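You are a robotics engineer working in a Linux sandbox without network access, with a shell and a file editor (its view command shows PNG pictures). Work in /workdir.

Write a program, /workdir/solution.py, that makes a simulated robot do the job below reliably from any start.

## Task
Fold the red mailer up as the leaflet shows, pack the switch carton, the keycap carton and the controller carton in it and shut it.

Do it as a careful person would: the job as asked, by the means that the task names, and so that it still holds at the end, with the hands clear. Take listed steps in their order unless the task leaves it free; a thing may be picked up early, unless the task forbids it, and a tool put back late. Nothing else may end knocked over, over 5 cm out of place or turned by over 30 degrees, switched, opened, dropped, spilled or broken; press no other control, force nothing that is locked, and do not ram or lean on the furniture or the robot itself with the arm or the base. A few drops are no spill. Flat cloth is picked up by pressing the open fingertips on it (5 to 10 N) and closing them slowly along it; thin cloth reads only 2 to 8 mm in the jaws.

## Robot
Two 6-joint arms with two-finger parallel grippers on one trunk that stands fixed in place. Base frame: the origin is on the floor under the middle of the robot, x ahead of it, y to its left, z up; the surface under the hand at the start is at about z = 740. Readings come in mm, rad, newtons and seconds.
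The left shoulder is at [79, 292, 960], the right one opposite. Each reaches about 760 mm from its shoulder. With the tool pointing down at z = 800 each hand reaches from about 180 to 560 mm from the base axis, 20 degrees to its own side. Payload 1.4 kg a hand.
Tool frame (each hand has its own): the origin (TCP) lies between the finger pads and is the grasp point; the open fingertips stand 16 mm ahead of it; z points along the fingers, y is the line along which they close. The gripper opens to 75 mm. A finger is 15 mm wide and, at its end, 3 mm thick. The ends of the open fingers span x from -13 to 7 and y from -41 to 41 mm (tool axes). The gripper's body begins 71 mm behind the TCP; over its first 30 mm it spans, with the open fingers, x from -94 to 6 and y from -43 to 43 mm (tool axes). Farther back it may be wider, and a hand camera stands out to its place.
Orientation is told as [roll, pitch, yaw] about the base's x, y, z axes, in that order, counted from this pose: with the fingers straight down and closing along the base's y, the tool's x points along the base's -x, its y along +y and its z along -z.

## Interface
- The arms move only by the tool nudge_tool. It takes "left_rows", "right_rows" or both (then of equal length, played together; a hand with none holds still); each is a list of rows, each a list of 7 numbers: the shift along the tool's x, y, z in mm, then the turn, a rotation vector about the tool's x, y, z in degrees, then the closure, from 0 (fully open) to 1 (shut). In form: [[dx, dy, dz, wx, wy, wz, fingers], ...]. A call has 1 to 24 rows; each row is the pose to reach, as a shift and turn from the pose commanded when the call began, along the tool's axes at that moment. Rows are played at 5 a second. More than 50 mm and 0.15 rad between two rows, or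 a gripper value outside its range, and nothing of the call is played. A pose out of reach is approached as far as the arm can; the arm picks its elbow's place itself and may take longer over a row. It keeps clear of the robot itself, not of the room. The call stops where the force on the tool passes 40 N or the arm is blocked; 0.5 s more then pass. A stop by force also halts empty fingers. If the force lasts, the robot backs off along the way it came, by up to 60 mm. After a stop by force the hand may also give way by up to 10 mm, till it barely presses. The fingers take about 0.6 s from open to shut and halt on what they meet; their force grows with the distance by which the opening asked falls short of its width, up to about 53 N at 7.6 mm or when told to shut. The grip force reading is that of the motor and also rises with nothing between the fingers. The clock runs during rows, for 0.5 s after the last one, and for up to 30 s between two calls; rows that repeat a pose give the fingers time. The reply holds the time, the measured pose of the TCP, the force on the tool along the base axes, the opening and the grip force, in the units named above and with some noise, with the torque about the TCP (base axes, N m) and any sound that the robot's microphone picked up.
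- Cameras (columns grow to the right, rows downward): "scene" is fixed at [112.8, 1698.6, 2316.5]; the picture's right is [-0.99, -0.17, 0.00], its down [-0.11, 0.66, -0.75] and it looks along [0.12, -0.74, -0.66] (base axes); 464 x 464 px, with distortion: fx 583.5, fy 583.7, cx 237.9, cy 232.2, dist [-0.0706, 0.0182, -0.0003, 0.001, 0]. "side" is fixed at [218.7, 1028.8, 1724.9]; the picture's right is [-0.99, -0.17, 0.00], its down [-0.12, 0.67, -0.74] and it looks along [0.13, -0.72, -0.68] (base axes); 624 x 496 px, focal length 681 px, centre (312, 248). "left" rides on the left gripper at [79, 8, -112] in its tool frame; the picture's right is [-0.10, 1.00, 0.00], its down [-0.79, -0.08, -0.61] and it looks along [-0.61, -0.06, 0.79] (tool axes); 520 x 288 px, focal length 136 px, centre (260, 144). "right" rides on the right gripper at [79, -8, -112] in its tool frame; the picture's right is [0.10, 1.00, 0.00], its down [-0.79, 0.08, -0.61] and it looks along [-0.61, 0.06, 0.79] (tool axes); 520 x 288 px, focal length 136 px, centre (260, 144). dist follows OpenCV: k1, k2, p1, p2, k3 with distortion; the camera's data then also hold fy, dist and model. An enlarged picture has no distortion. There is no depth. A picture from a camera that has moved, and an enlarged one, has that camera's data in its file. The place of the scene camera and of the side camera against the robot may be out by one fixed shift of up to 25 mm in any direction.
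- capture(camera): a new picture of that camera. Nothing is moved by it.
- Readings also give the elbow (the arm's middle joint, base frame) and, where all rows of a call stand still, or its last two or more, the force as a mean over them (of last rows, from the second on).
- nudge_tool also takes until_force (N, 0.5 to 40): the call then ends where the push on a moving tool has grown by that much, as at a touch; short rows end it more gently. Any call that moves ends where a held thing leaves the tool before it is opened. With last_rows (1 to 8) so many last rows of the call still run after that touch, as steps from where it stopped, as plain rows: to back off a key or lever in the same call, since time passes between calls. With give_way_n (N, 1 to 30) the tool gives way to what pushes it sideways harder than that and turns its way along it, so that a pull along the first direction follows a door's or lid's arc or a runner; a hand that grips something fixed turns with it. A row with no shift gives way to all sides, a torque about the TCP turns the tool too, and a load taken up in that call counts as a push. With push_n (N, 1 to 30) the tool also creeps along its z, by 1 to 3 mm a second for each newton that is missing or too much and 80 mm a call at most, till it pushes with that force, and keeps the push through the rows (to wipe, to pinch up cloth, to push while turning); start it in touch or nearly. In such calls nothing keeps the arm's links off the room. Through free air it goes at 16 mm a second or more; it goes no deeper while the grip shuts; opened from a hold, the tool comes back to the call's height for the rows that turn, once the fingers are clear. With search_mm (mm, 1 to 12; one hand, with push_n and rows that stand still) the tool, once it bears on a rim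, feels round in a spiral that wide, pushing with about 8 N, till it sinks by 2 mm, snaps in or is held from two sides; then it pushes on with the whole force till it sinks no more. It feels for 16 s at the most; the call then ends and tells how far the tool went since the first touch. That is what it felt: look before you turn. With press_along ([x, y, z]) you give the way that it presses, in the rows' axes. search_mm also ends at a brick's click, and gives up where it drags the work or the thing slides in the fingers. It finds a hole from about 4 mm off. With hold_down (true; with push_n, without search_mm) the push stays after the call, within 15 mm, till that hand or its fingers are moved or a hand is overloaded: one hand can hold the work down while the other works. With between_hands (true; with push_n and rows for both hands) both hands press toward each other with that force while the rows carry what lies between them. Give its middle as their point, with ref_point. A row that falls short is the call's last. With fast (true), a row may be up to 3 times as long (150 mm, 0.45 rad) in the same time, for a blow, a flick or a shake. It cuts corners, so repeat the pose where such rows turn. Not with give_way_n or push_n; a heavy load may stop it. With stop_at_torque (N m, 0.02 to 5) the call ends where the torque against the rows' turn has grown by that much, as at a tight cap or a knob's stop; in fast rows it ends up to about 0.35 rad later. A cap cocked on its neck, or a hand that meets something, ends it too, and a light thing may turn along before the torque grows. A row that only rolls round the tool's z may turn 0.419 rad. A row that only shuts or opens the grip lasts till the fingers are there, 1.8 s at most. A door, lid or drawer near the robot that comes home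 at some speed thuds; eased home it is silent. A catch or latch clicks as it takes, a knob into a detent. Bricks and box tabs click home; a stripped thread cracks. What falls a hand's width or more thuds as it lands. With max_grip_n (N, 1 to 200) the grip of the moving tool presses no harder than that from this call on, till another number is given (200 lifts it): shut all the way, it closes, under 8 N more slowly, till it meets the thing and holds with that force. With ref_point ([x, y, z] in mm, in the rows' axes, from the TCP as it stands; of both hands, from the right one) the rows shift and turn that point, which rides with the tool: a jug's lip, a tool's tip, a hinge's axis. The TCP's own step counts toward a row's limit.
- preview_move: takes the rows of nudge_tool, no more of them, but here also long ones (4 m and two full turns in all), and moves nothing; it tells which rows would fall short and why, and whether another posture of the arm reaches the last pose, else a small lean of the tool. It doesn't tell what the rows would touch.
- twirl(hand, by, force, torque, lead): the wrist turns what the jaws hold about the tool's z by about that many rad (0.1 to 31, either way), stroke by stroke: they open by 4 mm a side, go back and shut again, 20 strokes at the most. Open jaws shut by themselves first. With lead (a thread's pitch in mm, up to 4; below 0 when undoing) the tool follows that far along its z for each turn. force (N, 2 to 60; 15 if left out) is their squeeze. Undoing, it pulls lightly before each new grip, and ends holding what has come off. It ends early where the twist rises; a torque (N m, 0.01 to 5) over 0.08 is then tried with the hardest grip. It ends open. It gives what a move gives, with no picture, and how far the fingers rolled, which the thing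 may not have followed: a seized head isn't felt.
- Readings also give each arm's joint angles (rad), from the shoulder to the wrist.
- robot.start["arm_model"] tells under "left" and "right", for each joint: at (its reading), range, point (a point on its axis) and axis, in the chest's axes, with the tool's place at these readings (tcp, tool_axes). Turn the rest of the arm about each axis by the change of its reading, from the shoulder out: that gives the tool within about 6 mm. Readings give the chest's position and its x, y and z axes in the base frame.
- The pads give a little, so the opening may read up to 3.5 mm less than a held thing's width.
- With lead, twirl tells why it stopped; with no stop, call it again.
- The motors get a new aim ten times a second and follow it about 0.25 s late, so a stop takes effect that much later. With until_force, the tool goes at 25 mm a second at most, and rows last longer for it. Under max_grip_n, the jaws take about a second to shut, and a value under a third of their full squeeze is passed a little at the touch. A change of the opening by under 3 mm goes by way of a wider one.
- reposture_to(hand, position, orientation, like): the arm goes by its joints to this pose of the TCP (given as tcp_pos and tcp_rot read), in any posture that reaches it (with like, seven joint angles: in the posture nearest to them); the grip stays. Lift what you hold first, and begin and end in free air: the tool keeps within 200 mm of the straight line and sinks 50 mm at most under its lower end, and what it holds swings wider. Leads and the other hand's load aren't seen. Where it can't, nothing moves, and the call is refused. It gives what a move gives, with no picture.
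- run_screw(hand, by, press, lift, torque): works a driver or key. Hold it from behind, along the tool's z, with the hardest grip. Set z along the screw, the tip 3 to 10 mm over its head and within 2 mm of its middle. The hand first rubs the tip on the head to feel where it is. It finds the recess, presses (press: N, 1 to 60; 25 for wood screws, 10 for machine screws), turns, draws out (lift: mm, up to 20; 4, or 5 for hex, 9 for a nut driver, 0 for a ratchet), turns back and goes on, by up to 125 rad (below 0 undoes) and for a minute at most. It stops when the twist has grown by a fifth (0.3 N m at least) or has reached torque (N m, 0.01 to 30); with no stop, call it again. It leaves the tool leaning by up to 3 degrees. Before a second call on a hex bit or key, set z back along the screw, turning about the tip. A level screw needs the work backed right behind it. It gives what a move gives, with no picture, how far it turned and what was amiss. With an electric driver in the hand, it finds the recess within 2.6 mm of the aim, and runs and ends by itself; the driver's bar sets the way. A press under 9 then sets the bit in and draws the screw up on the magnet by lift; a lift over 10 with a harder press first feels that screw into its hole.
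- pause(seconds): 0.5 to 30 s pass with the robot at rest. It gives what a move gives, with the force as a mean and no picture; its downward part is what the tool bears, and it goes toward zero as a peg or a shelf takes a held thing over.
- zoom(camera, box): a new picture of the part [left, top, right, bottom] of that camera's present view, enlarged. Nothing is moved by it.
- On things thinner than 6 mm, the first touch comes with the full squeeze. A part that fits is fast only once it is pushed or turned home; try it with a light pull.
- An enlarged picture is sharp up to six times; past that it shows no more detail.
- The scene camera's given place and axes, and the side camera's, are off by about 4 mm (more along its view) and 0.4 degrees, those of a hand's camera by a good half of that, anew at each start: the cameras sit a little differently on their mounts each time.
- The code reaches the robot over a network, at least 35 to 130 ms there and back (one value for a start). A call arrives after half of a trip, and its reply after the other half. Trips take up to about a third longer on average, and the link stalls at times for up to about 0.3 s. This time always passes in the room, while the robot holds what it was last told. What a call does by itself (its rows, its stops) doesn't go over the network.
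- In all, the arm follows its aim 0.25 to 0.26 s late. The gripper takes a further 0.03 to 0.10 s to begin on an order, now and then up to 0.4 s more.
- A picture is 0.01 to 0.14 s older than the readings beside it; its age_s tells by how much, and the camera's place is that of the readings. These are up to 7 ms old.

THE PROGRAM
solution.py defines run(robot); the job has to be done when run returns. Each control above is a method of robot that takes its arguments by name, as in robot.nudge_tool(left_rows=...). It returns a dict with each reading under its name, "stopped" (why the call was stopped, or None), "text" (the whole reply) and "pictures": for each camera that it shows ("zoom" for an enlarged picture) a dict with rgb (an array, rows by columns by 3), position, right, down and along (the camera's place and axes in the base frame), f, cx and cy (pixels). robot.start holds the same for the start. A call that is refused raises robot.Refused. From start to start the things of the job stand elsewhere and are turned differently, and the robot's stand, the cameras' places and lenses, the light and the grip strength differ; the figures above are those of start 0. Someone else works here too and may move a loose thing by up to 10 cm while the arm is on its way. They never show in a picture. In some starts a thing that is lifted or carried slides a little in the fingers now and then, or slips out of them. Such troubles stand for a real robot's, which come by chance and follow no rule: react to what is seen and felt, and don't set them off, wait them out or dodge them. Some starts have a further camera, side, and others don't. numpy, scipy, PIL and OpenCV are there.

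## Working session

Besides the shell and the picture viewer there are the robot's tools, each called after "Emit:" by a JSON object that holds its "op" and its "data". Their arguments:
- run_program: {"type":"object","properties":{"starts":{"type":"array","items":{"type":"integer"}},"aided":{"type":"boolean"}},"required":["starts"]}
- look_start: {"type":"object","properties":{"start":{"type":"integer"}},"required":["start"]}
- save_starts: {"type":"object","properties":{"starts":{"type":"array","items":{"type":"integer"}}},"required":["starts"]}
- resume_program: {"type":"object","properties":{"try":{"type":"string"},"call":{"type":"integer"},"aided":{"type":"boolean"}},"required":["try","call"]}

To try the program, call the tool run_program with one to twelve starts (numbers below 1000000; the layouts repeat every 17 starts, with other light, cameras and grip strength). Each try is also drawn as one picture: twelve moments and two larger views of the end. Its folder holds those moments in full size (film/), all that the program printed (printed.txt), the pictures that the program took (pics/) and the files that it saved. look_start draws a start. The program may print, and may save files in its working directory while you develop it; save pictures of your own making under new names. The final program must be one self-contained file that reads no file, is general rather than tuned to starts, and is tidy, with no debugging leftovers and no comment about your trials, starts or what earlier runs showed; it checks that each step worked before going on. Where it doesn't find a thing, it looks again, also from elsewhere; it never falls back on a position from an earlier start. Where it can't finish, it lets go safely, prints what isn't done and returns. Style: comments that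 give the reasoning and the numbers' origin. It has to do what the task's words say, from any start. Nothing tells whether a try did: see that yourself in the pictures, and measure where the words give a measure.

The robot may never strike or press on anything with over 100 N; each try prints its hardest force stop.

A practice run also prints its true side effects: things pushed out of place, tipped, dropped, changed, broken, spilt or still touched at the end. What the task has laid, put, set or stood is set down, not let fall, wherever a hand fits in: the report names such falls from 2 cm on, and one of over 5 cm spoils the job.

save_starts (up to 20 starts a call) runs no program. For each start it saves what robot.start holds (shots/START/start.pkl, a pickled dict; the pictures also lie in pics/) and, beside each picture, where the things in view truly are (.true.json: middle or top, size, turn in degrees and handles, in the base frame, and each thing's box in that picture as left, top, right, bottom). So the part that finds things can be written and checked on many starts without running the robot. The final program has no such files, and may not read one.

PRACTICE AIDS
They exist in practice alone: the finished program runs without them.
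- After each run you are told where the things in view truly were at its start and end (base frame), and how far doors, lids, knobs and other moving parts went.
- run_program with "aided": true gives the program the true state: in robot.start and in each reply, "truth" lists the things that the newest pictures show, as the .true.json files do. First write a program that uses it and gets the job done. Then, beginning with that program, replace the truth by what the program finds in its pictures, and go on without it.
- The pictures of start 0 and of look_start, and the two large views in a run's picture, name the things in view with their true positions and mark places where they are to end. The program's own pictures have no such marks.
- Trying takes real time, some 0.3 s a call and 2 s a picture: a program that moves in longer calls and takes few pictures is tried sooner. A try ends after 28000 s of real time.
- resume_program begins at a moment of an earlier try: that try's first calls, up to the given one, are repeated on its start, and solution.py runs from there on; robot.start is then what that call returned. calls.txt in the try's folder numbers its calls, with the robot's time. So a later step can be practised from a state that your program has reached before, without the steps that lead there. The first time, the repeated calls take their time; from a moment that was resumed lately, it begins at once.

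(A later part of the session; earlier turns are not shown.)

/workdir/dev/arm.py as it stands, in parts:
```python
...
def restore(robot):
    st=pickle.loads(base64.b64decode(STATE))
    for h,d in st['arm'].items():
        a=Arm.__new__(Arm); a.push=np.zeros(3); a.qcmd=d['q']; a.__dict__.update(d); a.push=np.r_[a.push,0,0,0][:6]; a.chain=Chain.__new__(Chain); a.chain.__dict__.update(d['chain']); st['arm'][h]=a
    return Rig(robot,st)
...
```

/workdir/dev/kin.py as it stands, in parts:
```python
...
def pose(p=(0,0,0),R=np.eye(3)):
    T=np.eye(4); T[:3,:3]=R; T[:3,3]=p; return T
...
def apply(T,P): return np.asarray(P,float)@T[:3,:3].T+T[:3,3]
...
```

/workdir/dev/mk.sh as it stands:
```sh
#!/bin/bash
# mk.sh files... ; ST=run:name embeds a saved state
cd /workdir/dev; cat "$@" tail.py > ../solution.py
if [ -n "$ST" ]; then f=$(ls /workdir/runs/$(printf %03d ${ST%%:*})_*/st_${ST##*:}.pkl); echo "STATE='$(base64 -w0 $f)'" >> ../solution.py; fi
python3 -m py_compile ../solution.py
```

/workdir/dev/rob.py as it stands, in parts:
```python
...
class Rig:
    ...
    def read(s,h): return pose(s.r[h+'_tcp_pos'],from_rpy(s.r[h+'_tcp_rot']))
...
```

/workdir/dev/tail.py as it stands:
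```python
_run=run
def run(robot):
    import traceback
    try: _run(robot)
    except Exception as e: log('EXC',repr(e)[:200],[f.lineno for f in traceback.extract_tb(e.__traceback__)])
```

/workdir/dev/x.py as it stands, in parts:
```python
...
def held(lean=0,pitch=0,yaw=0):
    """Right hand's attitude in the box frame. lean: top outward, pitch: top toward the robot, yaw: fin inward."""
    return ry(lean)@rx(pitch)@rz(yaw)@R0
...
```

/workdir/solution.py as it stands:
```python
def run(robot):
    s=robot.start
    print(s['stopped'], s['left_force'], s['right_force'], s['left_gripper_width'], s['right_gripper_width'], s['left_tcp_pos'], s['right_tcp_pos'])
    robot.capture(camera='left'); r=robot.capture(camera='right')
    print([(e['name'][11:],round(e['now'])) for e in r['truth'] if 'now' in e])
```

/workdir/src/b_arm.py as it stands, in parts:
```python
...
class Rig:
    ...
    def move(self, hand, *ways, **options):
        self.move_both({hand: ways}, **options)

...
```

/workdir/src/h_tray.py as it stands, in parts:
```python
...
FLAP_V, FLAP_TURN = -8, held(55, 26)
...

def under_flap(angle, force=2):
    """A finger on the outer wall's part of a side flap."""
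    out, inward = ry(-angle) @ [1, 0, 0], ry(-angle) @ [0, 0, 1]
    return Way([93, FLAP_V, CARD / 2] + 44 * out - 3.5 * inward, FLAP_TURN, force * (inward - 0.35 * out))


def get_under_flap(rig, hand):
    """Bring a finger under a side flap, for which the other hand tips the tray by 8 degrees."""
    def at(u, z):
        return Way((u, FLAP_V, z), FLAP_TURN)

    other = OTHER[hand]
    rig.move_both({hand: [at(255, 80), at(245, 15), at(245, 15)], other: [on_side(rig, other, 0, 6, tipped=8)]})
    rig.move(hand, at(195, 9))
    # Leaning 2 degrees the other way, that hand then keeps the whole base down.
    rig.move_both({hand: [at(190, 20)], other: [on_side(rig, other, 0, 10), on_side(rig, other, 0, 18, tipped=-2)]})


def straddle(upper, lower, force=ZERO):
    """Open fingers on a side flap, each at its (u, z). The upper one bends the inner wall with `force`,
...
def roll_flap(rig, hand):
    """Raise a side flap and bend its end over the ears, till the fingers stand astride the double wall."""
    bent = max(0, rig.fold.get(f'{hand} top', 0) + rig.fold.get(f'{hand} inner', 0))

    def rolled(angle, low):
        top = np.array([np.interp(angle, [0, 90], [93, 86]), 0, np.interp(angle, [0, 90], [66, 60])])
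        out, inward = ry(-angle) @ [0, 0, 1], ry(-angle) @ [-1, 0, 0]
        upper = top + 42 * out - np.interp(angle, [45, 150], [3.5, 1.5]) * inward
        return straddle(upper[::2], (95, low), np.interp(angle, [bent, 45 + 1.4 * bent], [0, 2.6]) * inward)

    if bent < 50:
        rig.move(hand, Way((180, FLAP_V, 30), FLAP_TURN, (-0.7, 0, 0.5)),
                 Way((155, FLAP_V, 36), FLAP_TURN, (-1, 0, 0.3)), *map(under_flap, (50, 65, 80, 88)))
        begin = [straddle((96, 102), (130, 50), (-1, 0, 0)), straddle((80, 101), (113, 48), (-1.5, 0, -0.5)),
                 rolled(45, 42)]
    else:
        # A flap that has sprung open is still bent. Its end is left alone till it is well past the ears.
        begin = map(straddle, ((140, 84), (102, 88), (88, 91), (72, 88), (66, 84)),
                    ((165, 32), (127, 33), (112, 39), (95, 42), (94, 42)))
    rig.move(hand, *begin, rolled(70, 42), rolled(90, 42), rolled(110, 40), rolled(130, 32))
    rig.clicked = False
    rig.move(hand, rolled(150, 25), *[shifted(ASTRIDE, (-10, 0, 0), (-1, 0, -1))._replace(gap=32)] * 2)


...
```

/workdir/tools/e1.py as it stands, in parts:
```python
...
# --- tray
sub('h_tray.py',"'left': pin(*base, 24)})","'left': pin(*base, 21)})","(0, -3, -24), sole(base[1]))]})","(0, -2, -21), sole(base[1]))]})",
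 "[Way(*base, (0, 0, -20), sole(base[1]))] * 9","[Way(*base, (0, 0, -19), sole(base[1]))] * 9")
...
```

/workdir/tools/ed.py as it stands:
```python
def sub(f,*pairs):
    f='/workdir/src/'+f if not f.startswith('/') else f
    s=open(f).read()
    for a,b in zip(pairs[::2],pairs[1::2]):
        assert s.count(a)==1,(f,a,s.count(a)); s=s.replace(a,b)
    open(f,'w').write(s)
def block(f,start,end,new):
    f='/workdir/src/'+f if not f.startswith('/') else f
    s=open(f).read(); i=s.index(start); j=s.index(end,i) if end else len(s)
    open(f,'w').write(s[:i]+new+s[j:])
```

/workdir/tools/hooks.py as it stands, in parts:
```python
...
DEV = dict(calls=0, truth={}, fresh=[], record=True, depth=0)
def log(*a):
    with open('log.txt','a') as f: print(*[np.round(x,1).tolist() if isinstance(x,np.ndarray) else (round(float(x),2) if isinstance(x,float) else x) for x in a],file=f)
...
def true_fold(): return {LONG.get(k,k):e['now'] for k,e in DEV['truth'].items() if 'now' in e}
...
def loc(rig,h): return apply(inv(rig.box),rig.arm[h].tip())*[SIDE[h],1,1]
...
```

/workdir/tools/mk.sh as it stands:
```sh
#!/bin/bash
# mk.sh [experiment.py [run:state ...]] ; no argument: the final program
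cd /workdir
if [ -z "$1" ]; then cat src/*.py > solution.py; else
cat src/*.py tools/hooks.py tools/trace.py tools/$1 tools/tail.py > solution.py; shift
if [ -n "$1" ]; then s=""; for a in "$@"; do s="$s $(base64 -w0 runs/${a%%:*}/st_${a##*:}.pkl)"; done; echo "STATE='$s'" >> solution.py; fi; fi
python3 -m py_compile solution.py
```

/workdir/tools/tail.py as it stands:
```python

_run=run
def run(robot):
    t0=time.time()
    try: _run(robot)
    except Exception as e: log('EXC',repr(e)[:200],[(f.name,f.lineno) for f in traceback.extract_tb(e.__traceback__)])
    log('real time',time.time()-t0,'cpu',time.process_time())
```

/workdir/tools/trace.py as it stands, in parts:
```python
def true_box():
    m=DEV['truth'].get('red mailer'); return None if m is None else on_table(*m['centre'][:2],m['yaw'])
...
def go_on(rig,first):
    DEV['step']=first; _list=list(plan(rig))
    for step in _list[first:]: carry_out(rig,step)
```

```bash
cd /workdir/tools; cat > x14.py <<'E'

# roll with the rows of roll_flap sent one by one
_send=Rig.send
def send(s,steps,options):
    if not DEV.get('fine'): return _send(s,steps,options)
    for i in range(0,len(steps),DEV['fine']):
        _send(s,steps[i:i+DEV['fine']],options)
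        h=DEV['hand']; p=loc(s,h); T=true_fold(); B=true_box(); q=apply(inv(B),s.arm[h].tip())*[SIDE[h],1,1]
        log(DEV['calls'],p.round(),'r %.0f a %.0f'%(np.hypot(q[0]-93,q[2]-1.5),np.degrees(np.arctan2(q[2]-1.5,q[0]-93))),'o/t/i %.0f %.0f %.0f'%tuple(T.get(h+' '+k,0) for k in('outer','top','inner')),
            'F',np.round(s.reply[h+'_force']),'hold',np.round(s.reply[OTHER[h]+'_force']),loc(s,OTHER[h]).round(),'box',apply(inv(s.box),B[:3,3]).round()[:2],DEV['truth']['red mailer'].get('tilt'))
Rig.send=send
_roll=roll_flap
def roll_flap(rig,hand):
    DEV.update(fine=FINE,hand=hand); box=rig.box; rig.box=box@pose(OFF)
    try: _roll(rig,hand)
    finally: DEV['fine']=0; rig.box=box
def run(robot):
    DEV['record']=False
    rig=restore(robot); DEV['until']=UNTIL; go_on(rig,DEV['step'])
UNTIL=10; FINE=1; OFF=(0,0,0)
E
./mk.sh x14.py 114_start336:9
```

```text
(no output)
```

Emit:
{"op": "resume_program", "data": {"try": "114_start336", "call": 179, "aided": true}}

```text
start 336: the program ran to its end; ended at 419 s after 54 calls; force stops 0; side effects: none; picture: runs/116_start336/film.png
truly, at the start (base frame, mm): red mailer middle [303.0, 30.0, 741.0], turned -76.0 degrees; switch carton middle [605.0, 250.0, 749.0], turned 71.0 degrees; red mailer inside top [307.0, 31.0, 743.0], turned -76.0 degrees; keycap carton middle [465.0, -274.0, 748.0], turned 127.0 degrees; controller carton middle [263.0, -231.0, 748.0], turned -102.0 degrees; red mailer left outer wall middle [273.0, 149.0, 741.0], turned to -0.0 degrees (shut 90.0, open 0.0); red mailer left back ear middle [352.0, 159.0, 741.0], turned to 0.0 degrees (shut 90.0, open 0.0); red mailer left wall top middle [265.0, 180.0, 741.0], turned to -0.0 degrees (shut 90.0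, open 0.0); red mailer back wall middle [381.0, 50.0, 741.0], turned to -0.0 degrees (shut 90.0, open 0.0); red mailer left front ear middle [199.0, 120.0, 741.0], turned to -0.0 degrees (shut 90.0, open 0.0); red mailer left inner wall middle [257.0, 211.0, 741.0], turned to -0.0 degrees (shut 90.0, open 0.0); red mailer right wall top middle [341.0, -120.0, 741.0], turned to -0.0 degrees (shut 90.0, open 0.0); red mailer right inner wall middle [349.0, -150.0, 741.0], turned to -0.0 degrees (shut 90.0, open 0.0); red mailer right outer wall middle [333.0, -89.0, 741.0], turned to -0.0 degrees (shut 90.0, open 0.0); red mailer right front ear middle [254.0, -98.0, 741.0], turned to -0.0 degrees (shut 90.0, open 0.0); red mailer left lid wing middle [432.0, 169.0, 741.0], turned to 0.0 degrees (shut 90.0, open 0.0)
truly, at the end (base frame, mm): red mailer middle [434.0, 10.0, 741.0], turned -90.0 degrees; switch carton middle [472.0, 379.0, 749.0], turned 5.0 degrees; red mailer inside top [438.0, 10.0, 743.0], turned -90.0 degrees; keycap carton middle [482.0, -372.0, 748.0], turned -180.0 degrees; controller carton middle [373.0, -372.0, 748.0], turned -180.0 degrees; red mailer left lid wing middle [488.0, 113.0, 850.0], turned to 0.0 degrees (shut 90.0, open 0.0); red mailer left inner wall middle [435.0, 197.0, 742.0], turned to -0.0 degrees (shut 90.0, open 0.0); red mailer right lid wing middle [488.0, -93.0, 850.0], turned to -1.2 degrees (shut 90.0, open 0.0); red mailer left wall top middle [435.0, 165.0, 742.0], turned to 0.1 degrees (shut 90.0, open 0.0); red mailer right wall top middle [434.0, -80.0, 800.0], turned to 87.4 degrees (shut 90.0, open 0.0); red mailer left front ear middle [404.0, 100.0, 771.0], turned to 90.0 degrees (shut 90.0, open 0.0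); red mailer left outer wall middle [435.0, 133.0, 741.0], turned to -0.0 degrees (shut 90.0, open 0.0); red mailer left back ear middle [464.0, 103.0, 770.0], turned to 81.3 degrees (shut 90.0, open 0.0); red mailer right outer wall middle [434.0, -83.0, 771.0], turned to 89.5 degrees (shut 90.0, open 0.0); red mailer right front ear middle [403.0, -80.0, 771.0], turned to 89.4 degrees (shut 90.0, open 0.0); red mailer right inner wall middle [434.0, -76.0, 772.0], turned to 91.9 degrees (shut 90.0, open 0.0)
truly, parts that move: red mailer left outer wall turns from 90 (shut) to 0 (open) degrees: -0 at the start, -0.1 to 7.3 on the way, -0 at the end; red mailer left back ear turns from 90 (shut) to 0 (open) degrees: 0 at the start, -6.7 to 141.1 on the way, 81.3 at the end; red mailer left wall top turns from 90 (shut) to 0 (open) degrees: -0 at the start, -0.1 to 0.9 on the way, 0.1 at the end; red mailer back wall turns from 90 (shut) to 0 (open) degrees: -0 at the start, -0 to 89.3 on the way, 88.8 at the end; red mailer left front ear turns from 90 (shut) to 0 (open) degrees: -0 at the start, -13.1 to 155.8 on the way, 90 at the end; red mailer left inner wall turns from 90 (shut) to 0 (open) degrees: -0 at the start, -0.1 to 0.4 on the way, -0 at the end; red mailer right wall top turns from 90 (shut) to 0 (open) degrees: -0 at the start, -0.2 to 98.5 on the way, 87.4 at the end; red mailer right inner wall turns from 90 (shut) to 0 (open) degrees: -0 at the start, -0 to 111.7 on the way, 91.9 at the end
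```

```bash
cd /workdir; cat runs/116_start336/log.txt | sed 's/\.0//g' | cut -c1-170
```

```text
187 [185, -8, 30] r 102 a 16 o/t/i 11 13 12 F [1, -2, 0] hold [-3, 0, 18] [94, 10, 3] box [-6, 2] 0
188 [158, -7, 37] r 79 a 27 o/t/i 24 16 12 F [1, -2, -1] hold [-2, 0, 17] [95, 10, 3] box [-6, 2] 0
189 [144, -7, 38] r 68 a 32 o/t/i 34 12 8 F [-1, -7, 1] hold [-2, 2, 17] [95, 10, 3] box [-7, 2] 0
190 [130, -5, 40] r 60 a 40 o/t/i 43 7 5 F [-1, -6, 4] hold [-3, 1, 20] [97, 11, 3] box [-9, 4] 0
191 [116, -8, 41] r 50 a 51 o/t/i 57 6 5 F [-0, -1, -5] hold [-3, 2, 20] [97, 11, 3] box [-9, 4] 0
192 [105, -9, 43] r 47 a 64 o/t/i 71 6 5 F [0, -1, -1] hold [-3, 2, 19] [97, 11, 3] box [-9, 4] 0
193 [99, -10, 43] r 44 a 70 o/t/i 78 6 5 F [-2, -2, -0] hold [-3, 2, 18] [97, 11, 3] box [-9, 4] 0
194 [100, -12, 48] r 49 a 71 o/t/i 83 6 5 F [-1, -0, -0] hold [-2, 2, 18] [97, 11, 3] box [-9, 4] 0
195 [103, -13, 51] r 53 a 69 o/t/i 85 6 5 F [2, -0, -3] hold [-3, 2, 18] [97, 11, 3] box [-9, 4] 0
196 [106, -13, 57] r 59 a 69 o/t/i 85 6 5 F [-0, 0, -1] hold [-1, 2, 18] [97, 11, 3] box [-9, 4] 0
197 [108, -12, 61] r 64 a 69 o/t/i 85 7 5 F [-1, 0, -0] hold [-3, 2, 18] [97, 11, 3] box [-9, 4] 0
198 [110, -11, 69] r 72 a 69 o/t/i 84 8 5 F [1, 0, -2] hold [-2, 3, 18] [97, 11, 3] box [-9, 4] 0
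199 [113, -11, 74] r 78 a 68 o/t/i 82 8 6 F [-0, -0, -0] hold [-3, 2, 17] [97, 11, 3] box [-9, 4] 0
200 [96, -11, 73] r 72 a 80 o/t/i 90 10 7 F [1, -0, 2] hold [-2, 1, 18] [97, 11, 3] box [-9, 4] 0
201 [80, -11, 66] r 64 a 94 o/t/i 90 25 17 F [0, -3, 3] hold [-2, 2, 16] [97, 11, 3] box [-9, 4] 0
202 [79, -11, 63] r 62 a 95 o/t/i 90 33 17 F [-2, -1, 0] hold [-2, 2, 18] [97, 11, 3] box [-9, 4] 0
203 [77, -11, 61] r 60 a 97 o/t/i 90 41 17 F [0, -1, 1] hold [-2, 2, 18] [97, 11, 3] box [-9, 4] 0
204 [75, -11, 59] r 58 a 99 o/t/i 90 50 16 F [1, -1, 2] hold [-3, 2, 18] [97, 11, 3] box [-9, 4] 0
205 [73, -10, 58] r 57 a 101 o/t/i 90 58 16 F [-0, -1, 1] hold [-2, 2, 18] [97, 11, 3] box [-9, 4] 0
206 [74, -10, 55] r 54 a 101 o/t/i 90 66 16 F [-2, -2, 2] hold [-2, 2, 18] [97, 11, 3] box [-9, 4] 0
207 [73, -11, 53] r 53 a 103 o/t/i 90 73 15 F [-0, 0, 2] hold [-2, 2, 18] [97, 11, 3] box [-9, 4] 0
208 [73, -11, 48] r 48 a 104 o/t/i 90 83 15 F [-0, -1, 2] hold [-2, 2, 18] [97, 11, 3] box [-9, 4] 0
209 [74, -11, 45] r 45 a 104 o/t/i 89 93 15 F [-0, -0, 2] hold [-2, 1, 18] [97, 11, 3] box [-9, 4] 0
210 [74, -10, 44] r 44 a 104 o/t/i 89 94 19 F [-1, 0, 3] hold [-2, 2, 18] [97, 11, 3] box [-9, 4] 0
211 [75, -10, 42] r 41 a 104 o/t/i 89 96 24 F [-1, 0, 2] hold [-1, 2, 18] [97, 11, 3] box [-9, 4] 0
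212 [70, -9, 38] r 39 a 111 o/t/i 89 97 26 F [0, 0, 2] hold [-2, 2, 18] [96, 12, 4] box [-9, 4] 0
213 [70, -8, 34] r 35 a 113 o/t/i 89 98 32 F [-2, -0, 3] hold [-1, 2, 18] [96, 12, 4] box [-9, 4] 0
214 [71, -7, 31] r 32 a 115 o/t/i 89 98 42 F [-0, 0, 2] hold [-2, 3, 19] [96, 12, 4] box [-9, 4] 0
215 [72, -7, 28] r 29 a 115 o/t/i 90 98 50 F [-1, -2, 2] hold [-2, 2, 18] [96, 12, 4] box [-9, 4] 0
216 [75, -2, 18] r 19 a 120 o/t/i 90 98 54 F [-1, 0, 2] hold [-2, 2, 18] [96, 12, 4] box [-9, 4] 0
217 [75, -2, 17] r 19 a 121 o/t/i 90 98 54 F [-1, -1, 2] hold [-2, 1, 18] [96, 12, 4] box [-9, 4] 0
  !! call 220 None ['heard: click']
roll_side right c224 t411 click
look  c231 t419 [015] @433 7 -91 err -1 -3 -0.7 | front=86/86? back=88/89? ro=87/90 rt=69/87 ri=99/92 rw=7/-1
   = st 10 call 231
EXC SystemError('until') [('run', 1929), ('run', 1923), ('go_on', 1904), ('carry_out', 1901)]
real time 190.24 cpu 1.93
```

```bash
cd /workdir/tools; cat > e_tmp.py <<'E'
from ed import *
sub('h_tray.py',
'''        rig.move(hand, Way((180, FLAP_V, 30), FLAP_TURN, (-0.7, 0, 0.5)),
                 Way((155, FLAP_V, 36), FLAP_TURN, (-1, 0, 0.3)), *map(under_flap, (50, 65, 80, 88)))
''',
'''        # A fingertip would snag in the creases of the wall's top, so it passes them low and steep,
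        # while the flap's end rides up the finger.
        rig.move(hand, Way((180, FLAP_V, 27), FLAP_TURN, (-0.7, 0, 0.5)),
                 *[Way((u, FLAP_V, 15), held(47, 26), (-1, 0, 0.3)) for u in (158, 139)],
                 *map(under_flap, (50, 65, 80, 88)))
''')
E
python3 e_tmp.py; sed -i 's/^UNTIL=10; FINE=1; OFF=.*/UNTIL=10; FINE=1; OFF=(0,0,0)/' x14.py; python3 - <<'E'
s=open('/workdir/tools/x14.py').read()
s=s.replace("Rig.send=send","    if FIRST: DEV['fine']=24\nRig.send=send")+"FIRST=True\n"
open('/workdir/tools/x14.py','w').write(s)
E
./mk.sh x14.py 114_start336:9
```

```text
(no output)
```

Emit:
{"op": "resume_program", "data": {"try": "114_start336", "call": 179, "aided": true}}

```text
start 336: the program ran to its end; ended at 400 s after 34 calls; force stops 0; side effects: none; picture: runs/117_start336/film.png
truly, at the start (base frame, mm): red mailer middle [303.0, 30.0, 741.0], turned -76.0 degrees; switch carton middle [605.0, 250.0, 749.0], turned 71.0 degrees; red mailer inside top [307.0, 31.0, 743.0], turned -76.0 degrees; keycap carton middle [465.0, -274.0, 748.0], turned 127.0 degrees; controller carton middle [263.0, -231.0, 748.0], turned -102.0 degrees; red mailer left outer wall middle [273.0, 149.0, 741.0], turned to -0.0 degrees (shut 90.0, open 0.0); red mailer left back ear middle [352.0, 159.0, 741.0], turned to 0.0 degrees (shut 90.0, open 0.0); red mailer left wall top middle [265.0, 180.0, 741.0], turned to -0.0 degrees (shut 90.0, open 0.0); red mailer back wall middle [381.0, 50.0, 741.0], turned to -0.0 degrees (shut 90.0, open 0.0); red mailer left front ear middle [199.0, 120.0, 741.0], turned to -0.0 degrees (shut 90.0, open 0.0); red mailer left inner wall middle [257.0, 211.0, 741.0], turned to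 -0.0 degrees (shut 90.0, open 0.0); red mailer right wall top middle [341.0, -120.0, 741.0], turned to -0.0 degrees (shut 90.0, open 0.0); red mailer right inner wall middle [349.0, -150.0, 741.0], turned to -0.0 degrees (shut 90.0, open 0.0); red mailer right outer wall middle [333.0, -89.0, 741.0], turned to -0.0 degrees (shut 90.0, open 0.0); red mailer right front ear middle [254.0, -98.0, 741.0], turned to -0.0 degrees (shut 90.0, open 0.0); red mailer left lid wing middle [432.0, 169.0, 741.0], turned to 0.0 degrees (shut 90.0, open 0.0)
truly, at the end (base frame, mm): red mailer middle [435.0, 7.0, 741.0], turned -90.0 degrees; switch carton middle [472.0, 379.0, 749.0], turned 5.0 degrees; red mailer inside top [439.0, 7.0, 743.0], turned -90.0 degrees; keycap carton middle [482.0, -372.0, 748.0], turned -180.0 degrees; controller carton middle [373.0, -372.0, 748.0], turned -180.0 degrees; red mailer left lid wing middle [488.0, 110.0, 850.0], turned to 0.0 degrees (shut 90.0, open 0.0); red mailer right lid wing middle [488.0, -96.0, 850.0], turned to 0.1 degrees (shut 90.0, open 0.0); red mailer left inner wall middle [435.0, 194.0, 742.0], turned to 0.0 degrees (shut 90.0, open 0.0); red mailer left wall top middle [435.0, 162.0, 742.0], turned to 0.1 degrees (shut 90.0, open 0.0); red mailer right wall top middle [435.0, -83.0, 800.0], turned to 86.5 degrees (shut 90.0, open 0.0); red mailer left front ear middle [403.0, 97.0, 771.0], turned to 89.9 degrees (shut 90.0, open 0.0); red mailer left outer wall middle [435.0, 130.0, 741.0], turned to 0.0 degrees (shut 90.0, open 0.0); red mailer right outer wall middle [435.0, -86.0, 771.0], turned to 89.5 degrees (shut 90.0, open 0.0); red mailer right front ear middle [403.0, -83.0, 771.0], turned to 89.4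 degrees (shut 90.0, open 0.0); red mailer left back ear middle [465.0, 101.0, 769.0], turned to 81.3 degrees (shut 90.0, open 0.0); red mailer right inner wall middle [435.0, -79.0, 772.0], turned to 92.7 degrees (shut 90.0, open 0.0)
truly, parts that move: red mailer left outer wall turns from 90 (shut) to 0 (open) degrees: -0 at the start, -0 to 7.2 on the way, 0 at the end; red mailer left back ear turns from 90 (shut) to 0 (open) degrees: 0 at the start, 0 to 90.4 on the way, 81.3 at the end; red mailer left wall top turns from 90 (shut) to 0 (open) degrees: -0 at the start, -0 to 0.2 on the way, 0.1 at the end; red mailer back wall turns from 90 (shut) to 0 (open) degrees: -0 at the start, -0 to 89.4 on the way, 89.4 at the end; red mailer left front ear turns from 90 (shut) to 0 (open) degrees: -0 at the start, -0 to 90.6 on the way, 89.9 at the end; red mailer left inner wall turns from 90 (shut) to 0 (open) degrees: -0 at the start, -0.1 to -0 on the way, 0 at the end; red mailer right wall top turns from 90 (shut) to 0 (open) degrees: -0 at the start, -0.2 to 95.1 on the way, 86.5 at the end; red mailer right inner wall turns from 90 (shut) to 0 (open) degrees: -0 at the start, -0 to 107.1 on the way, 92.7 at the end
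```

```bash
cd /workdir; cat runs/117_start336/log.txt | sed 's/\.0//g' | cut -c1-170
```

```text
187 [183, -7, 27] r 98 a 15 o/t/i 14 10 10 F [0, -2, -3] hold [-4, 1, 18] [94, 10, 3] box [-5, 3] 0
188 [172, -6, 23] r 86 a 14 o/t/i 16 14 13 F [1, -5, -0] hold [-3, 1, 18] [94, 11, 3] box [-5, 3] 0
189 [159, -8, 19] r 72 a 14 o/t/i 15 24 17 F [-1, -1, -2] hold [-4, 1, 18] [95, 11, 3] box [-5, 3] 0
190 [149, -6, 16] r 63 a 13 o/t/i 15 32 18 F [-2, -5, 1] hold [-2, 2, 16] [95, 11, 4] box [-6, 4] 0
191 [140, -5, 23] r 58 a 22 o/t/i 28 22 12 F [0, -2, 1] hold [-2, 1, 17] [95, 11, 3] box [-7, 4] 0
192 [126, -7, 34] r 52 a 39 o/t/i 44 12 7 F [-0, -2, 1] hold [-3, 2, 18] [95, 11, 3] box [-7, 4] 0
193 [115, -9, 38] r 47 a 52 o/t/i 57 12 7 F [2, -2, -5] hold [-2, 1, 17] [95, 11, 3] box [-7, 4] 0
194 [105, -9, 42] r 45 a 65 o/t/i 72 12 7 F [0, -2, -1] hold [-2, 2, 18] [95, 11, 3] box [-7, 4] 0
195 [98, -9, 43] r 43 a 74 o/t/i 82 12 7 F [-1, -3, 1] hold [-2, 3, 17] [95, 11, 3] box [-7, 4] 0
196 [70, -8, 35] r 37 a 116 o/t/i 90 94 36 F [2, 1, 1] hold [-2, 1, 18] [95, 12, 3] box [-7, 4] 0
197 [76, -2, 18] r 20 a 121 o/t/i 90 95 58 F [-1, -0, 3] hold [-3, 2, 19] [95, 12, 3] box [-7, 4] 0
  !! call 200 None ['heard: click']
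roll_side right c204 t392 click
look  c211 t400 [016] @433 4 -90 err -2 -3 -0.4 | front=85/85? back=88/89? ro=87/90 rt=70/86 ri=99/93 rw=7/0
   = st 10 call 211
EXC SystemError('until') [('run', 1934), ('run', 1927), ('go_on', 1907), ('carry_out', 1904)]
real time 150.77 cpu 1.56
```

```bash
cd /workdir/tools; cp ../dev/src_112/h_tray.py ../src/h_tray.py; cat > e_tmp.py <<'E'
from ed import *
block('h_tray.py','def under_flap(','def get_under_flap','''def under_flap(angle):
    """A finger that raises a side flap by the middle of its inner wall. It stays there all the way:
    slid on toward the base, it would snag in the creases of the wall's top."""
    return Way([93, FLAP_V, CARD / 2] + ry(-angle) @ [88, 0, 0], FLAP_TURN, ry(-angle) @ [0, 0, 1])


''')
sub('h_tray.py',
'''        rig.move(hand, Way((180, FLAP_V, 30), FLAP_TURN, (-0.7, 0, 0.5)),
                 Way((155, FLAP_V, 36), FLAP_TURN, (-1, 0, 0.3)), *map(under_flap, (50, 65, 80, 88)))
        begin = [straddle((96, 102), (130, 50), (-1, 0, 0)), straddle((80, 101), (113, 48), (-1.5, 0, -0.5)),
                 rolled(45, 42)]
''',
'''        begin = [*map(under_flap, (20, 32, 44, 56, 68, 78)), straddle((96, 102), (130, 50), (-1, 0, 0)),
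                 straddle((80, 101), (113, 48), (-1.5, 0, -0.5)), rolled(45, 42)]
''')
E
python3 e_tmp.py; sed -i 's/^FIRST=True/FIRST=False/' x14.py; ./mk.sh x14.py 114_start336:9
```

```text
(no output)
```

Emit:
{"op": "resume_program", "data": {"try": "114_start336", "call": 179, "aided": true}}

```text
start 336: the program ran to its end; ended at 419 s after 53 calls; force stops 0; side effects: none; picture: runs/118_start336/film.png
truly, at the start (base frame, mm): red mailer middle [303.0, 30.0, 741.0], turned -76.0 degrees; switch carton middle [605.0, 250.0, 749.0], turned 71.0 degrees; red mailer inside top [307.0, 31.0, 743.0], turned -76.0 degrees; keycap carton middle [465.0, -274.0, 748.0], turned 127.0 degrees; controller carton middle [263.0, -231.0, 748.0], turned -102.0 degrees; red mailer left outer wall middle [273.0, 149.0, 741.0], turned to -0.0 degrees (shut 90.0, open 0.0); red mailer left back ear middle [352.0, 159.0, 741.0], turned to 0.0 degrees (shut 90.0, open 0.0); red mailer left wall top middle [265.0, 180.0, 741.0], turned to -0.0 degrees (shut 90.0, open 0.0); red mailer back wall middle [381.0, 50.0, 741.0], turned to -0.0 degrees (shut 90.0, open 0.0); red mailer left front ear middle [199.0, 120.0, 741.0], turned to -0.0 degrees (shut 90.0, open 0.0); red mailer left inner wall middle [257.0, 211.0, 741.0], turned to -0.0 degrees (shut 90.0, open 0.0); red mailer right wall top middle [341.0, -120.0, 741.0], turned to -0.0 degrees (shut 90.0, open 0.0); red mailer right inner wall middle [349.0, -150.0, 741.0], turned to -0.0 degrees (shut 90.0, open 0.0); red mailer right outer wall middle [333.0, -89.0, 741.0], turned to -0.0 degrees (shut 90.0, open 0.0); red mailer right front ear middle [254.0, -98.0, 741.0], turned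 to -0.0 degrees (shut 90.0, open 0.0); red mailer left lid wing middle [432.0, 169.0, 741.0], turned to 0.0 degrees (shut 90.0, open 0.0)
truly, at the end (base frame, mm): red mailer middle [433.0, 10.0, 742.0], turned -91.0 degrees; switch carton middle [472.0, 379.0, 749.0], turned 5.0 degrees; red mailer inside top [437.0, 10.0, 743.0], turned -91.0 degrees; keycap carton middle [482.0, -372.0, 748.0], turned -180.0 degrees; controller carton middle [373.0, -372.0, 748.0], turned -180.0 degrees; red mailer left lid wing middle [488.0, 112.0, 850.0], turned to 0.0 degrees (shut 90.0, open 0.0); red mailer right lid wing middle [486.0, -94.0, 850.0], turned to -1.1 degrees (shut 90.0, open 0.0); red mailer left inner wall middle [435.0, 196.0, 742.0], turned to 0.0 degrees (shut 90.0, open 0.0); red mailer left wall top middle [434.0, 164.0, 742.0], turned to 0.2 degrees (shut 90.0, open 0.0); red mailer right wall top middle [432.0, -81.0, 800.0], turned to 87.1 degrees (shut 90.0, open 0.0); red mailer left front ear middle [402.0, 100.0, 771.0], turned to 89.9 degrees (shut 90.0, open 0.0); red mailer left outer wall middle [434.0, 132.0, 741.0], turned to -0.0 degrees (shut 90.0, open 0.0); red mailer left back ear middle [464.0, 103.0, 770.0], turned to 81.3 degrees (shut 90.0, open 0.0); red mailer right outer wall middle [431.0, -84.0, 771.0], turned to 89.5 degrees (shut 90.0, open 0.0); red mailer right front ear middle [400.0, -80.0, 771.0], turned to 89.4 degrees (shut 90.0, open 0.0); red mailer right inner wall middle [432.0, -77.0, 772.0], turned to 92.2 degrees (shut 90.0, open 0.0)
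truly, parts that move: red mailer left outer wall turns from 90 (shut) to 0 (open) degrees: -0 at the start, -0 to 7.4 on the way, -0 at the end; red mailer left back ear turns from 90 (shut) to 0 (open) degrees: 0 at the start, 0 to 90.4 on the way, 81.3 at the end; red mailer left wall top turns from 90 (shut) to 0 (open) degrees: -0 at the start, -0 to 0.2 on the way, 0.2 at the end; red mailer back wall turns from 90 (shut) to 0 (open) degrees: -0 at the start, -0 to 89 on the way, 88.7 at the end; red mailer left front ear turns from 90 (shut) to 0 (open) degrees: -0 at the start, -0 to 90.5 on the way, 89.9 at the end; red mailer left inner wall turns from 90 (shut) to 0 (open) degrees: -0 at the start, -0.1 to -0 on the way, 0 at the end; red mailer right wall top turns from 90 (shut) to 0 (open) degrees: -0 at the start, -0.2 to 98.5 on the way, 87.1 at the end; red mailer right inner wall turns from 90 (shut) to 0 (open) degrees: -0 at the start, -0 to 107.8 on the way, 92.2 at the end
```

```bash
cd /workdir; cat runs/118_start336/log.txt | sed 's/\.0//g' | cut -c1-170
```

```text
187 [182, -6, 34] r 100 a 19 o/t/i 11 16 14 F [-1, -1, 2] hold [-3, 1, 18] [95, 11, 3] box [-6, 3] 0
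188 [168, -9, 49] r 94 a 30 o/t/i 25 14 8 F [-2, 1, 0] hold [-2, 1, 18] [94, 10, 3] box [-6, 3] 0
189 [157, -8, 64] r 94 a 42 o/t/i 38 12 6 F [-0, -2, -3] hold [-2, 2, 18] [94, 10, 3] box [-6, 3] 0
190 [143, -7, 76] r 93 a 53 o/t/i 50 12 6 F [2, -1, -3] hold [-4, 1, 18] [94, 10, 3] box [-6, 3] 0
191 [125, -8, 86] r 92 a 66 o/t/i 64 12 6 F [2, -2, -2] hold [-2, 1, 17] [95, 11, 3] box [-6, 3] 0
192 [112, -9, 89] r 91 a 75 o/t/i 73 11 5 F [-1, -2, -0] hold [-3, 2, 16] [94, 10, 3] box [-6, 3] 0
193 [111, -9, 87] r 89 a 75 o/t/i 77 10 4 F [-4, -2, 3] hold [-1, 2, 19] [94, 10, 3] box [-6, 3] 0
194 [110, -9, 86] r 87 a 75 o/t/i 79 10 4 F [0, -2, 2] hold [-2, 3, 18] [94, 10, 3] box [-6, 3] 0
195 [111, -9, 83] r 85 a 74 o/t/i 81 9 4 F [-0, -1, 1] hold [-3, 2, 18] [94, 10, 3] box [-6, 3] 0
196 [111, -9, 82] r 84 a 73 o/t/i 82 9 4 F [0, -1, 1] hold [-3, 2, 18] [94, 10, 3] box [-6, 3] 0
197 [111, -9, 79] r 81 a 73 o/t/i 84 9 3 F [1, -1, 2] hold [-3, 2, 17] [94, 10, 3] box [-6, 3] 0
198 [111, -8, 78] r 80 a 72 o/t/i 86 9 3 F [2, -0, 1] hold [-2, 1, 18] [94, 10, 3] box [-6, 3] 0
199 [95, -9, 75] r 74 a 84 o/t/i 90 13 6 F [-1, -0, 1] hold [-2, 1, 18] [94, 10, 3] box [-6, 3] 0
200 [80, -10, 65] r 64 a 97 o/t/i 90 31 14 F [-1, -2, 3] hold [-2, 1, 18] [94, 11, 3] box [-6, 3] 0
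201 [78, -9, 64] r 63 a 98 o/t/i 90 38 14 F [2, -2, -2] hold [-2, 0, 17] [94, 11, 3] box [-6, 3] 0
202 [77, -10, 62] r 62 a 100 o/t/i 90 46 13 F [0, -1, 1] hold [-2, 2, 17] [94, 11, 3] box [-6, 3] 0
203 [76, -10, 59] r 59 a 101 o/t/i 90 53 13 F [-0, -2, 1] hold [-2, 2, 17] [94, 11, 3] box [-6, 3] 0
204 [74, -10, 57] r 57 a 103 o/t/i 90 62 12 F [-1, -2, 1] hold [-2, 2, 18] [94, 11, 3] box [-6, 3] 0
205 [73, -10, 54] r 54 a 105 o/t/i 90 71 11 F [0, 0, 0] hold [-2, 2, 18] [94, 11, 3] box [-6, 3] 0
206 [73, -9, 53] r 54 a 106 o/t/i 90 77 11 F [1, -0, 1] hold [-2, 2, 18] [94, 11, 3] box [-6, 3] 0
207 [73, -10, 49] r 50 a 107 o/t/i 90 86 11 F [-1, -1, 2] hold [-2, 2, 18] [94, 11, 3] box [-6, 3] 0
208 [73, -10, 46] r 47 a 108 o/t/i 90 92 12 F [-0, -1, 2] hold [-2, 2, 18] [94, 11, 3] box [-6, 3] 0
209 [74, -10, 44] r 44 a 107 o/t/i 90 95 17 F [-2, -2, 2] hold [-2, 1, 18] [94, 11, 3] box [-6, 3] 0
210 [74, -10, 42] r 43 a 108 o/t/i 90 96 20 F [-0, -1, 2] hold [-1, 2, 18] [94, 11, 3] box [-6, 3] 0
211 [72, -9, 39] r 40 a 112 o/t/i 90 97 25 F [-0, -0, 3] hold [-1, 2, 17] [94, 11, 3] box [-6, 3] 0
212 [71, -8, 34] r 36 a 117 o/t/i 90 98 31 F [-1, 1, 2] hold [-2, 1, 18] [94, 11, 3] box [-6, 3] 0
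213 [73, -7, 32] r 34 a 116 o/t/i 90 98 40 F [-0, -1, 2] hold [-1, 2, 18] [94, 11, 3] box [-6, 3] 0
214 [75, -7, 29] r 30 a 114 o/t/i 90 98 48 F [-1, -2, 4] hold [-3, 3, 18] [94, 11, 3] box [-6, 3] 0
215 [79, -1, 15] r 16 a 121 o/t/i 90 92 69 F [-4, -4, 4] hold [-3, 1, 19] [94, 11, 3] box [-6, 3] 0
216 [75, -1, 17] r 19 a 129 o/t/i 89 96 59 F [-1, -1, 2] hold [-2, 2, 19] [94, 11, 3] box [-6, 3] 0
  !! call 219 None ['heard: click']
roll_side right c223 t412 click
look  c230 t419 [016] @431 6 -91 err -2 -4 -0.1 | front=86/86? back=88/89? ro=88/90 rt=70/87 ri=99/92 rw=7/-1
   = st 10 call 230
EXC SystemError('until') [('run', 1929), ('run', 1922), ('go_on', 1902), ('carry_out', 1899)]
real time 188.81 cpu 1.71
```

```bash
cd /workdir/tools; sed -i 's/^UNTIL=10; FINE=1; OFF=.*/UNTIL=10; FINE=24; OFF=(9,-4,0)/' x14.py; ./mk.sh x14.py 114_start336:9
```

```text
(no output)
```

Emit:
{"op": "resume_program", "data": {"try": "114_start336", "call": 179, "aided": true}}

```text
start 336: the program ran to its end; ended at 395 s after 26 calls; force stops 0; side effects: none; picture: runs/119_start336/film.png
truly, at the start (base frame, mm): red mailer middle [303.0, 30.0, 741.0], turned -76.0 degrees; switch carton middle [605.0, 250.0, 749.0], turned 71.0 degrees; red mailer inside top [307.0, 31.0, 743.0], turned -76.0 degrees; keycap carton middle [465.0, -274.0, 748.0], turned 127.0 degrees; controller carton middle [263.0, -231.0, 748.0], turned -102.0 degrees; red mailer left outer wall middle [273.0, 149.0, 741.0], turned to -0.0 degrees (shut 90.0, open 0.0); red mailer left back ear middle [352.0, 159.0, 741.0], turned to 0.0 degrees (shut 90.0, open 0.0); red mailer left wall top middle [265.0, 180.0, 741.0], turned to -0.0 degrees (shut 90.0, open 0.0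); red mailer back wall middle [381.0, 50.0, 741.0], turned to -0.0 degrees (shut 90.0, open 0.0); red mailer left front ear middle [199.0, 120.0, 741.0], turned to -0.0 degrees (shut 90.0, open 0.0); red mailer left inner wall middle [257.0, 211.0, 741.0], turned to -0.0 degrees (shut 90.0, open 0.0); red mailer right wall top middle [341.0, -120.0, 741.0], turned to -0.0 degrees (shut 90.0, open 0.0); red mailer right inner wall middle [349.0, -150.0, 741.0], turned to -0.0 degrees (shut 90.0, open 0.0); red mailer right outer wall middle [333.0, -89.0, 741.0], turned to -0.0 degrees (shut 90.0, open 0.0); red mailer right front ear middle [254.0, -98.0, 741.0], turned to -0.0 degrees (shut 90.0, open 0.0); red mailer left lid wing middle [432.0, 169.0, 741.0], turned to 0.0 degrees (shut 90.0, open 0.0)
truly, at the end (base frame, mm): red mailer middle [433.0, 6.0, 741.0], turned -90.0 degrees; switch carton middle [472.0, 379.0, 749.0], turned 5.0 degrees; red mailer inside top [437.0, 6.0, 743.0], turned -90.0 degrees; keycap carton middle [482.0, -372.0, 748.0], turned -180.0 degrees; controller carton middle [373.0, -372.0, 748.0], turned -180.0 degrees; red mailer left lid wing middle [486.0, 110.0, 850.0], turned to 0.0 degrees (shut 90.0, open 0.0); red mailer right lid wing middle [487.0, -96.0, 850.0], turned to 0.5 degrees (shut 90.0, open 0.0); red mailer left inner wall middle [433.0, 193.0, 742.0], turned to -0.1 degrees (shut 90.0, open 0.0); red mailer left wall top middle [433.0, 161.0, 742.0], turned to 0.1 degrees (shut 90.0, open 0.0); red mailer right wall top middle [434.0, -84.0, 800.0], turned to 86.5 degrees (shut 90.0, open 0.0); red mailer left front ear middle [402.0, 97.0, 771.0], turned to 89.3 degrees (shut 90.0, open 0.0); red mailer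 left outer wall middle [433.0, 129.0, 741.0], turned to -0.0 degrees (shut 90.0, open 0.0); red mailer right outer wall middle [434.0, -87.0, 771.0], turned to 89.5 degrees (shut 90.0, open 0.0); red mailer right front ear middle [402.0, -84.0, 771.0], turned to 89.4 degrees (shut 90.0, open 0.0); red mailer left back ear middle [463.0, 100.0, 770.0], turned to 81.3 degrees (shut 90.0, open 0.0); red mailer right inner wall middle [434.0, -80.0, 772.0], turned to 92.7 degrees (shut 90.0, open 0.0)
truly, parts that move: red mailer left outer wall turns from 90 (shut) to 0 (open) degrees: -0 at the start, -0 to 6.9 on the way, -0 at the end; red mailer left back ear turns from 90 (shut) to 0 (open) degrees: 0 at the start, 0 to 89.8 on the way, 81.3 at the end; red mailer left wall top turns from 90 (shut) to 0 (open) degrees: -0 at the start, -0 to 0.1 on the way, 0.1 at the end; red mailer back wall turns from 90 (shut) to 0 (open) degrees: -0 at the start, -0 to 89.1 on the way, 89.1 at the end; red mailer left front ear turns from 90 (shut) to 0 (open) degrees: -0 at the start, -0 to 90 on the way, 89.3 at the end; red mailer left inner wall turns from 90 (shut) to 0 (open) degrees: -0 at the start, -0.1 to -0 on the way, -0.1 at the end; red mailer right wall top turns from 90 (shut) to 0 (open) degrees: -0 at the start, -0.2 to 97.4 on the way, 86.5 at the end; red mailer right inner wall turns from 90 (shut) to 0 (open) degrees: -0 at the start, -0 to 109.7 on the way, 92.7 at the end
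```

```bash
cd /workdir; cat runs/119_start336/log.txt | sed 's/\.0//g' | cut -c1-170
```

```text
187 [74, -10, 43] r 42 a 96 o/t/i 89 95 26 F [-1, 0, 4] hold [-3, 2, 18] [104, 14, 3] box [-15, 7] 0
188 [66, -7, 35] r 35 a 110 o/t/i 89 96 34 F [-0, 0, 2] hold [-2, 1, 18] [104, 14, 3] box [-15, 7] 0
189 [69, -0, 19] r 19 a 117 o/t/i 89 97 56 F [-3, -1, 3] hold [-1, 1, 18] [103, 15, 3] box [-15, 7] 0
  !! call 192 None ['heard: click']
roll_side right c196 t388 click
look  c203 t395 [016] @432 4 -90 err -1 -2 -0.2 | front=85/85? back=88/89? ro=88/90 rt=71/86 ri=99/93
   = st 10 call 203
EXC SystemError('until') [('run', 1929), ('run', 1922), ('go_on', 1902), ('carry_out', 1899)]
real time 135.56 cpu 1.58
```

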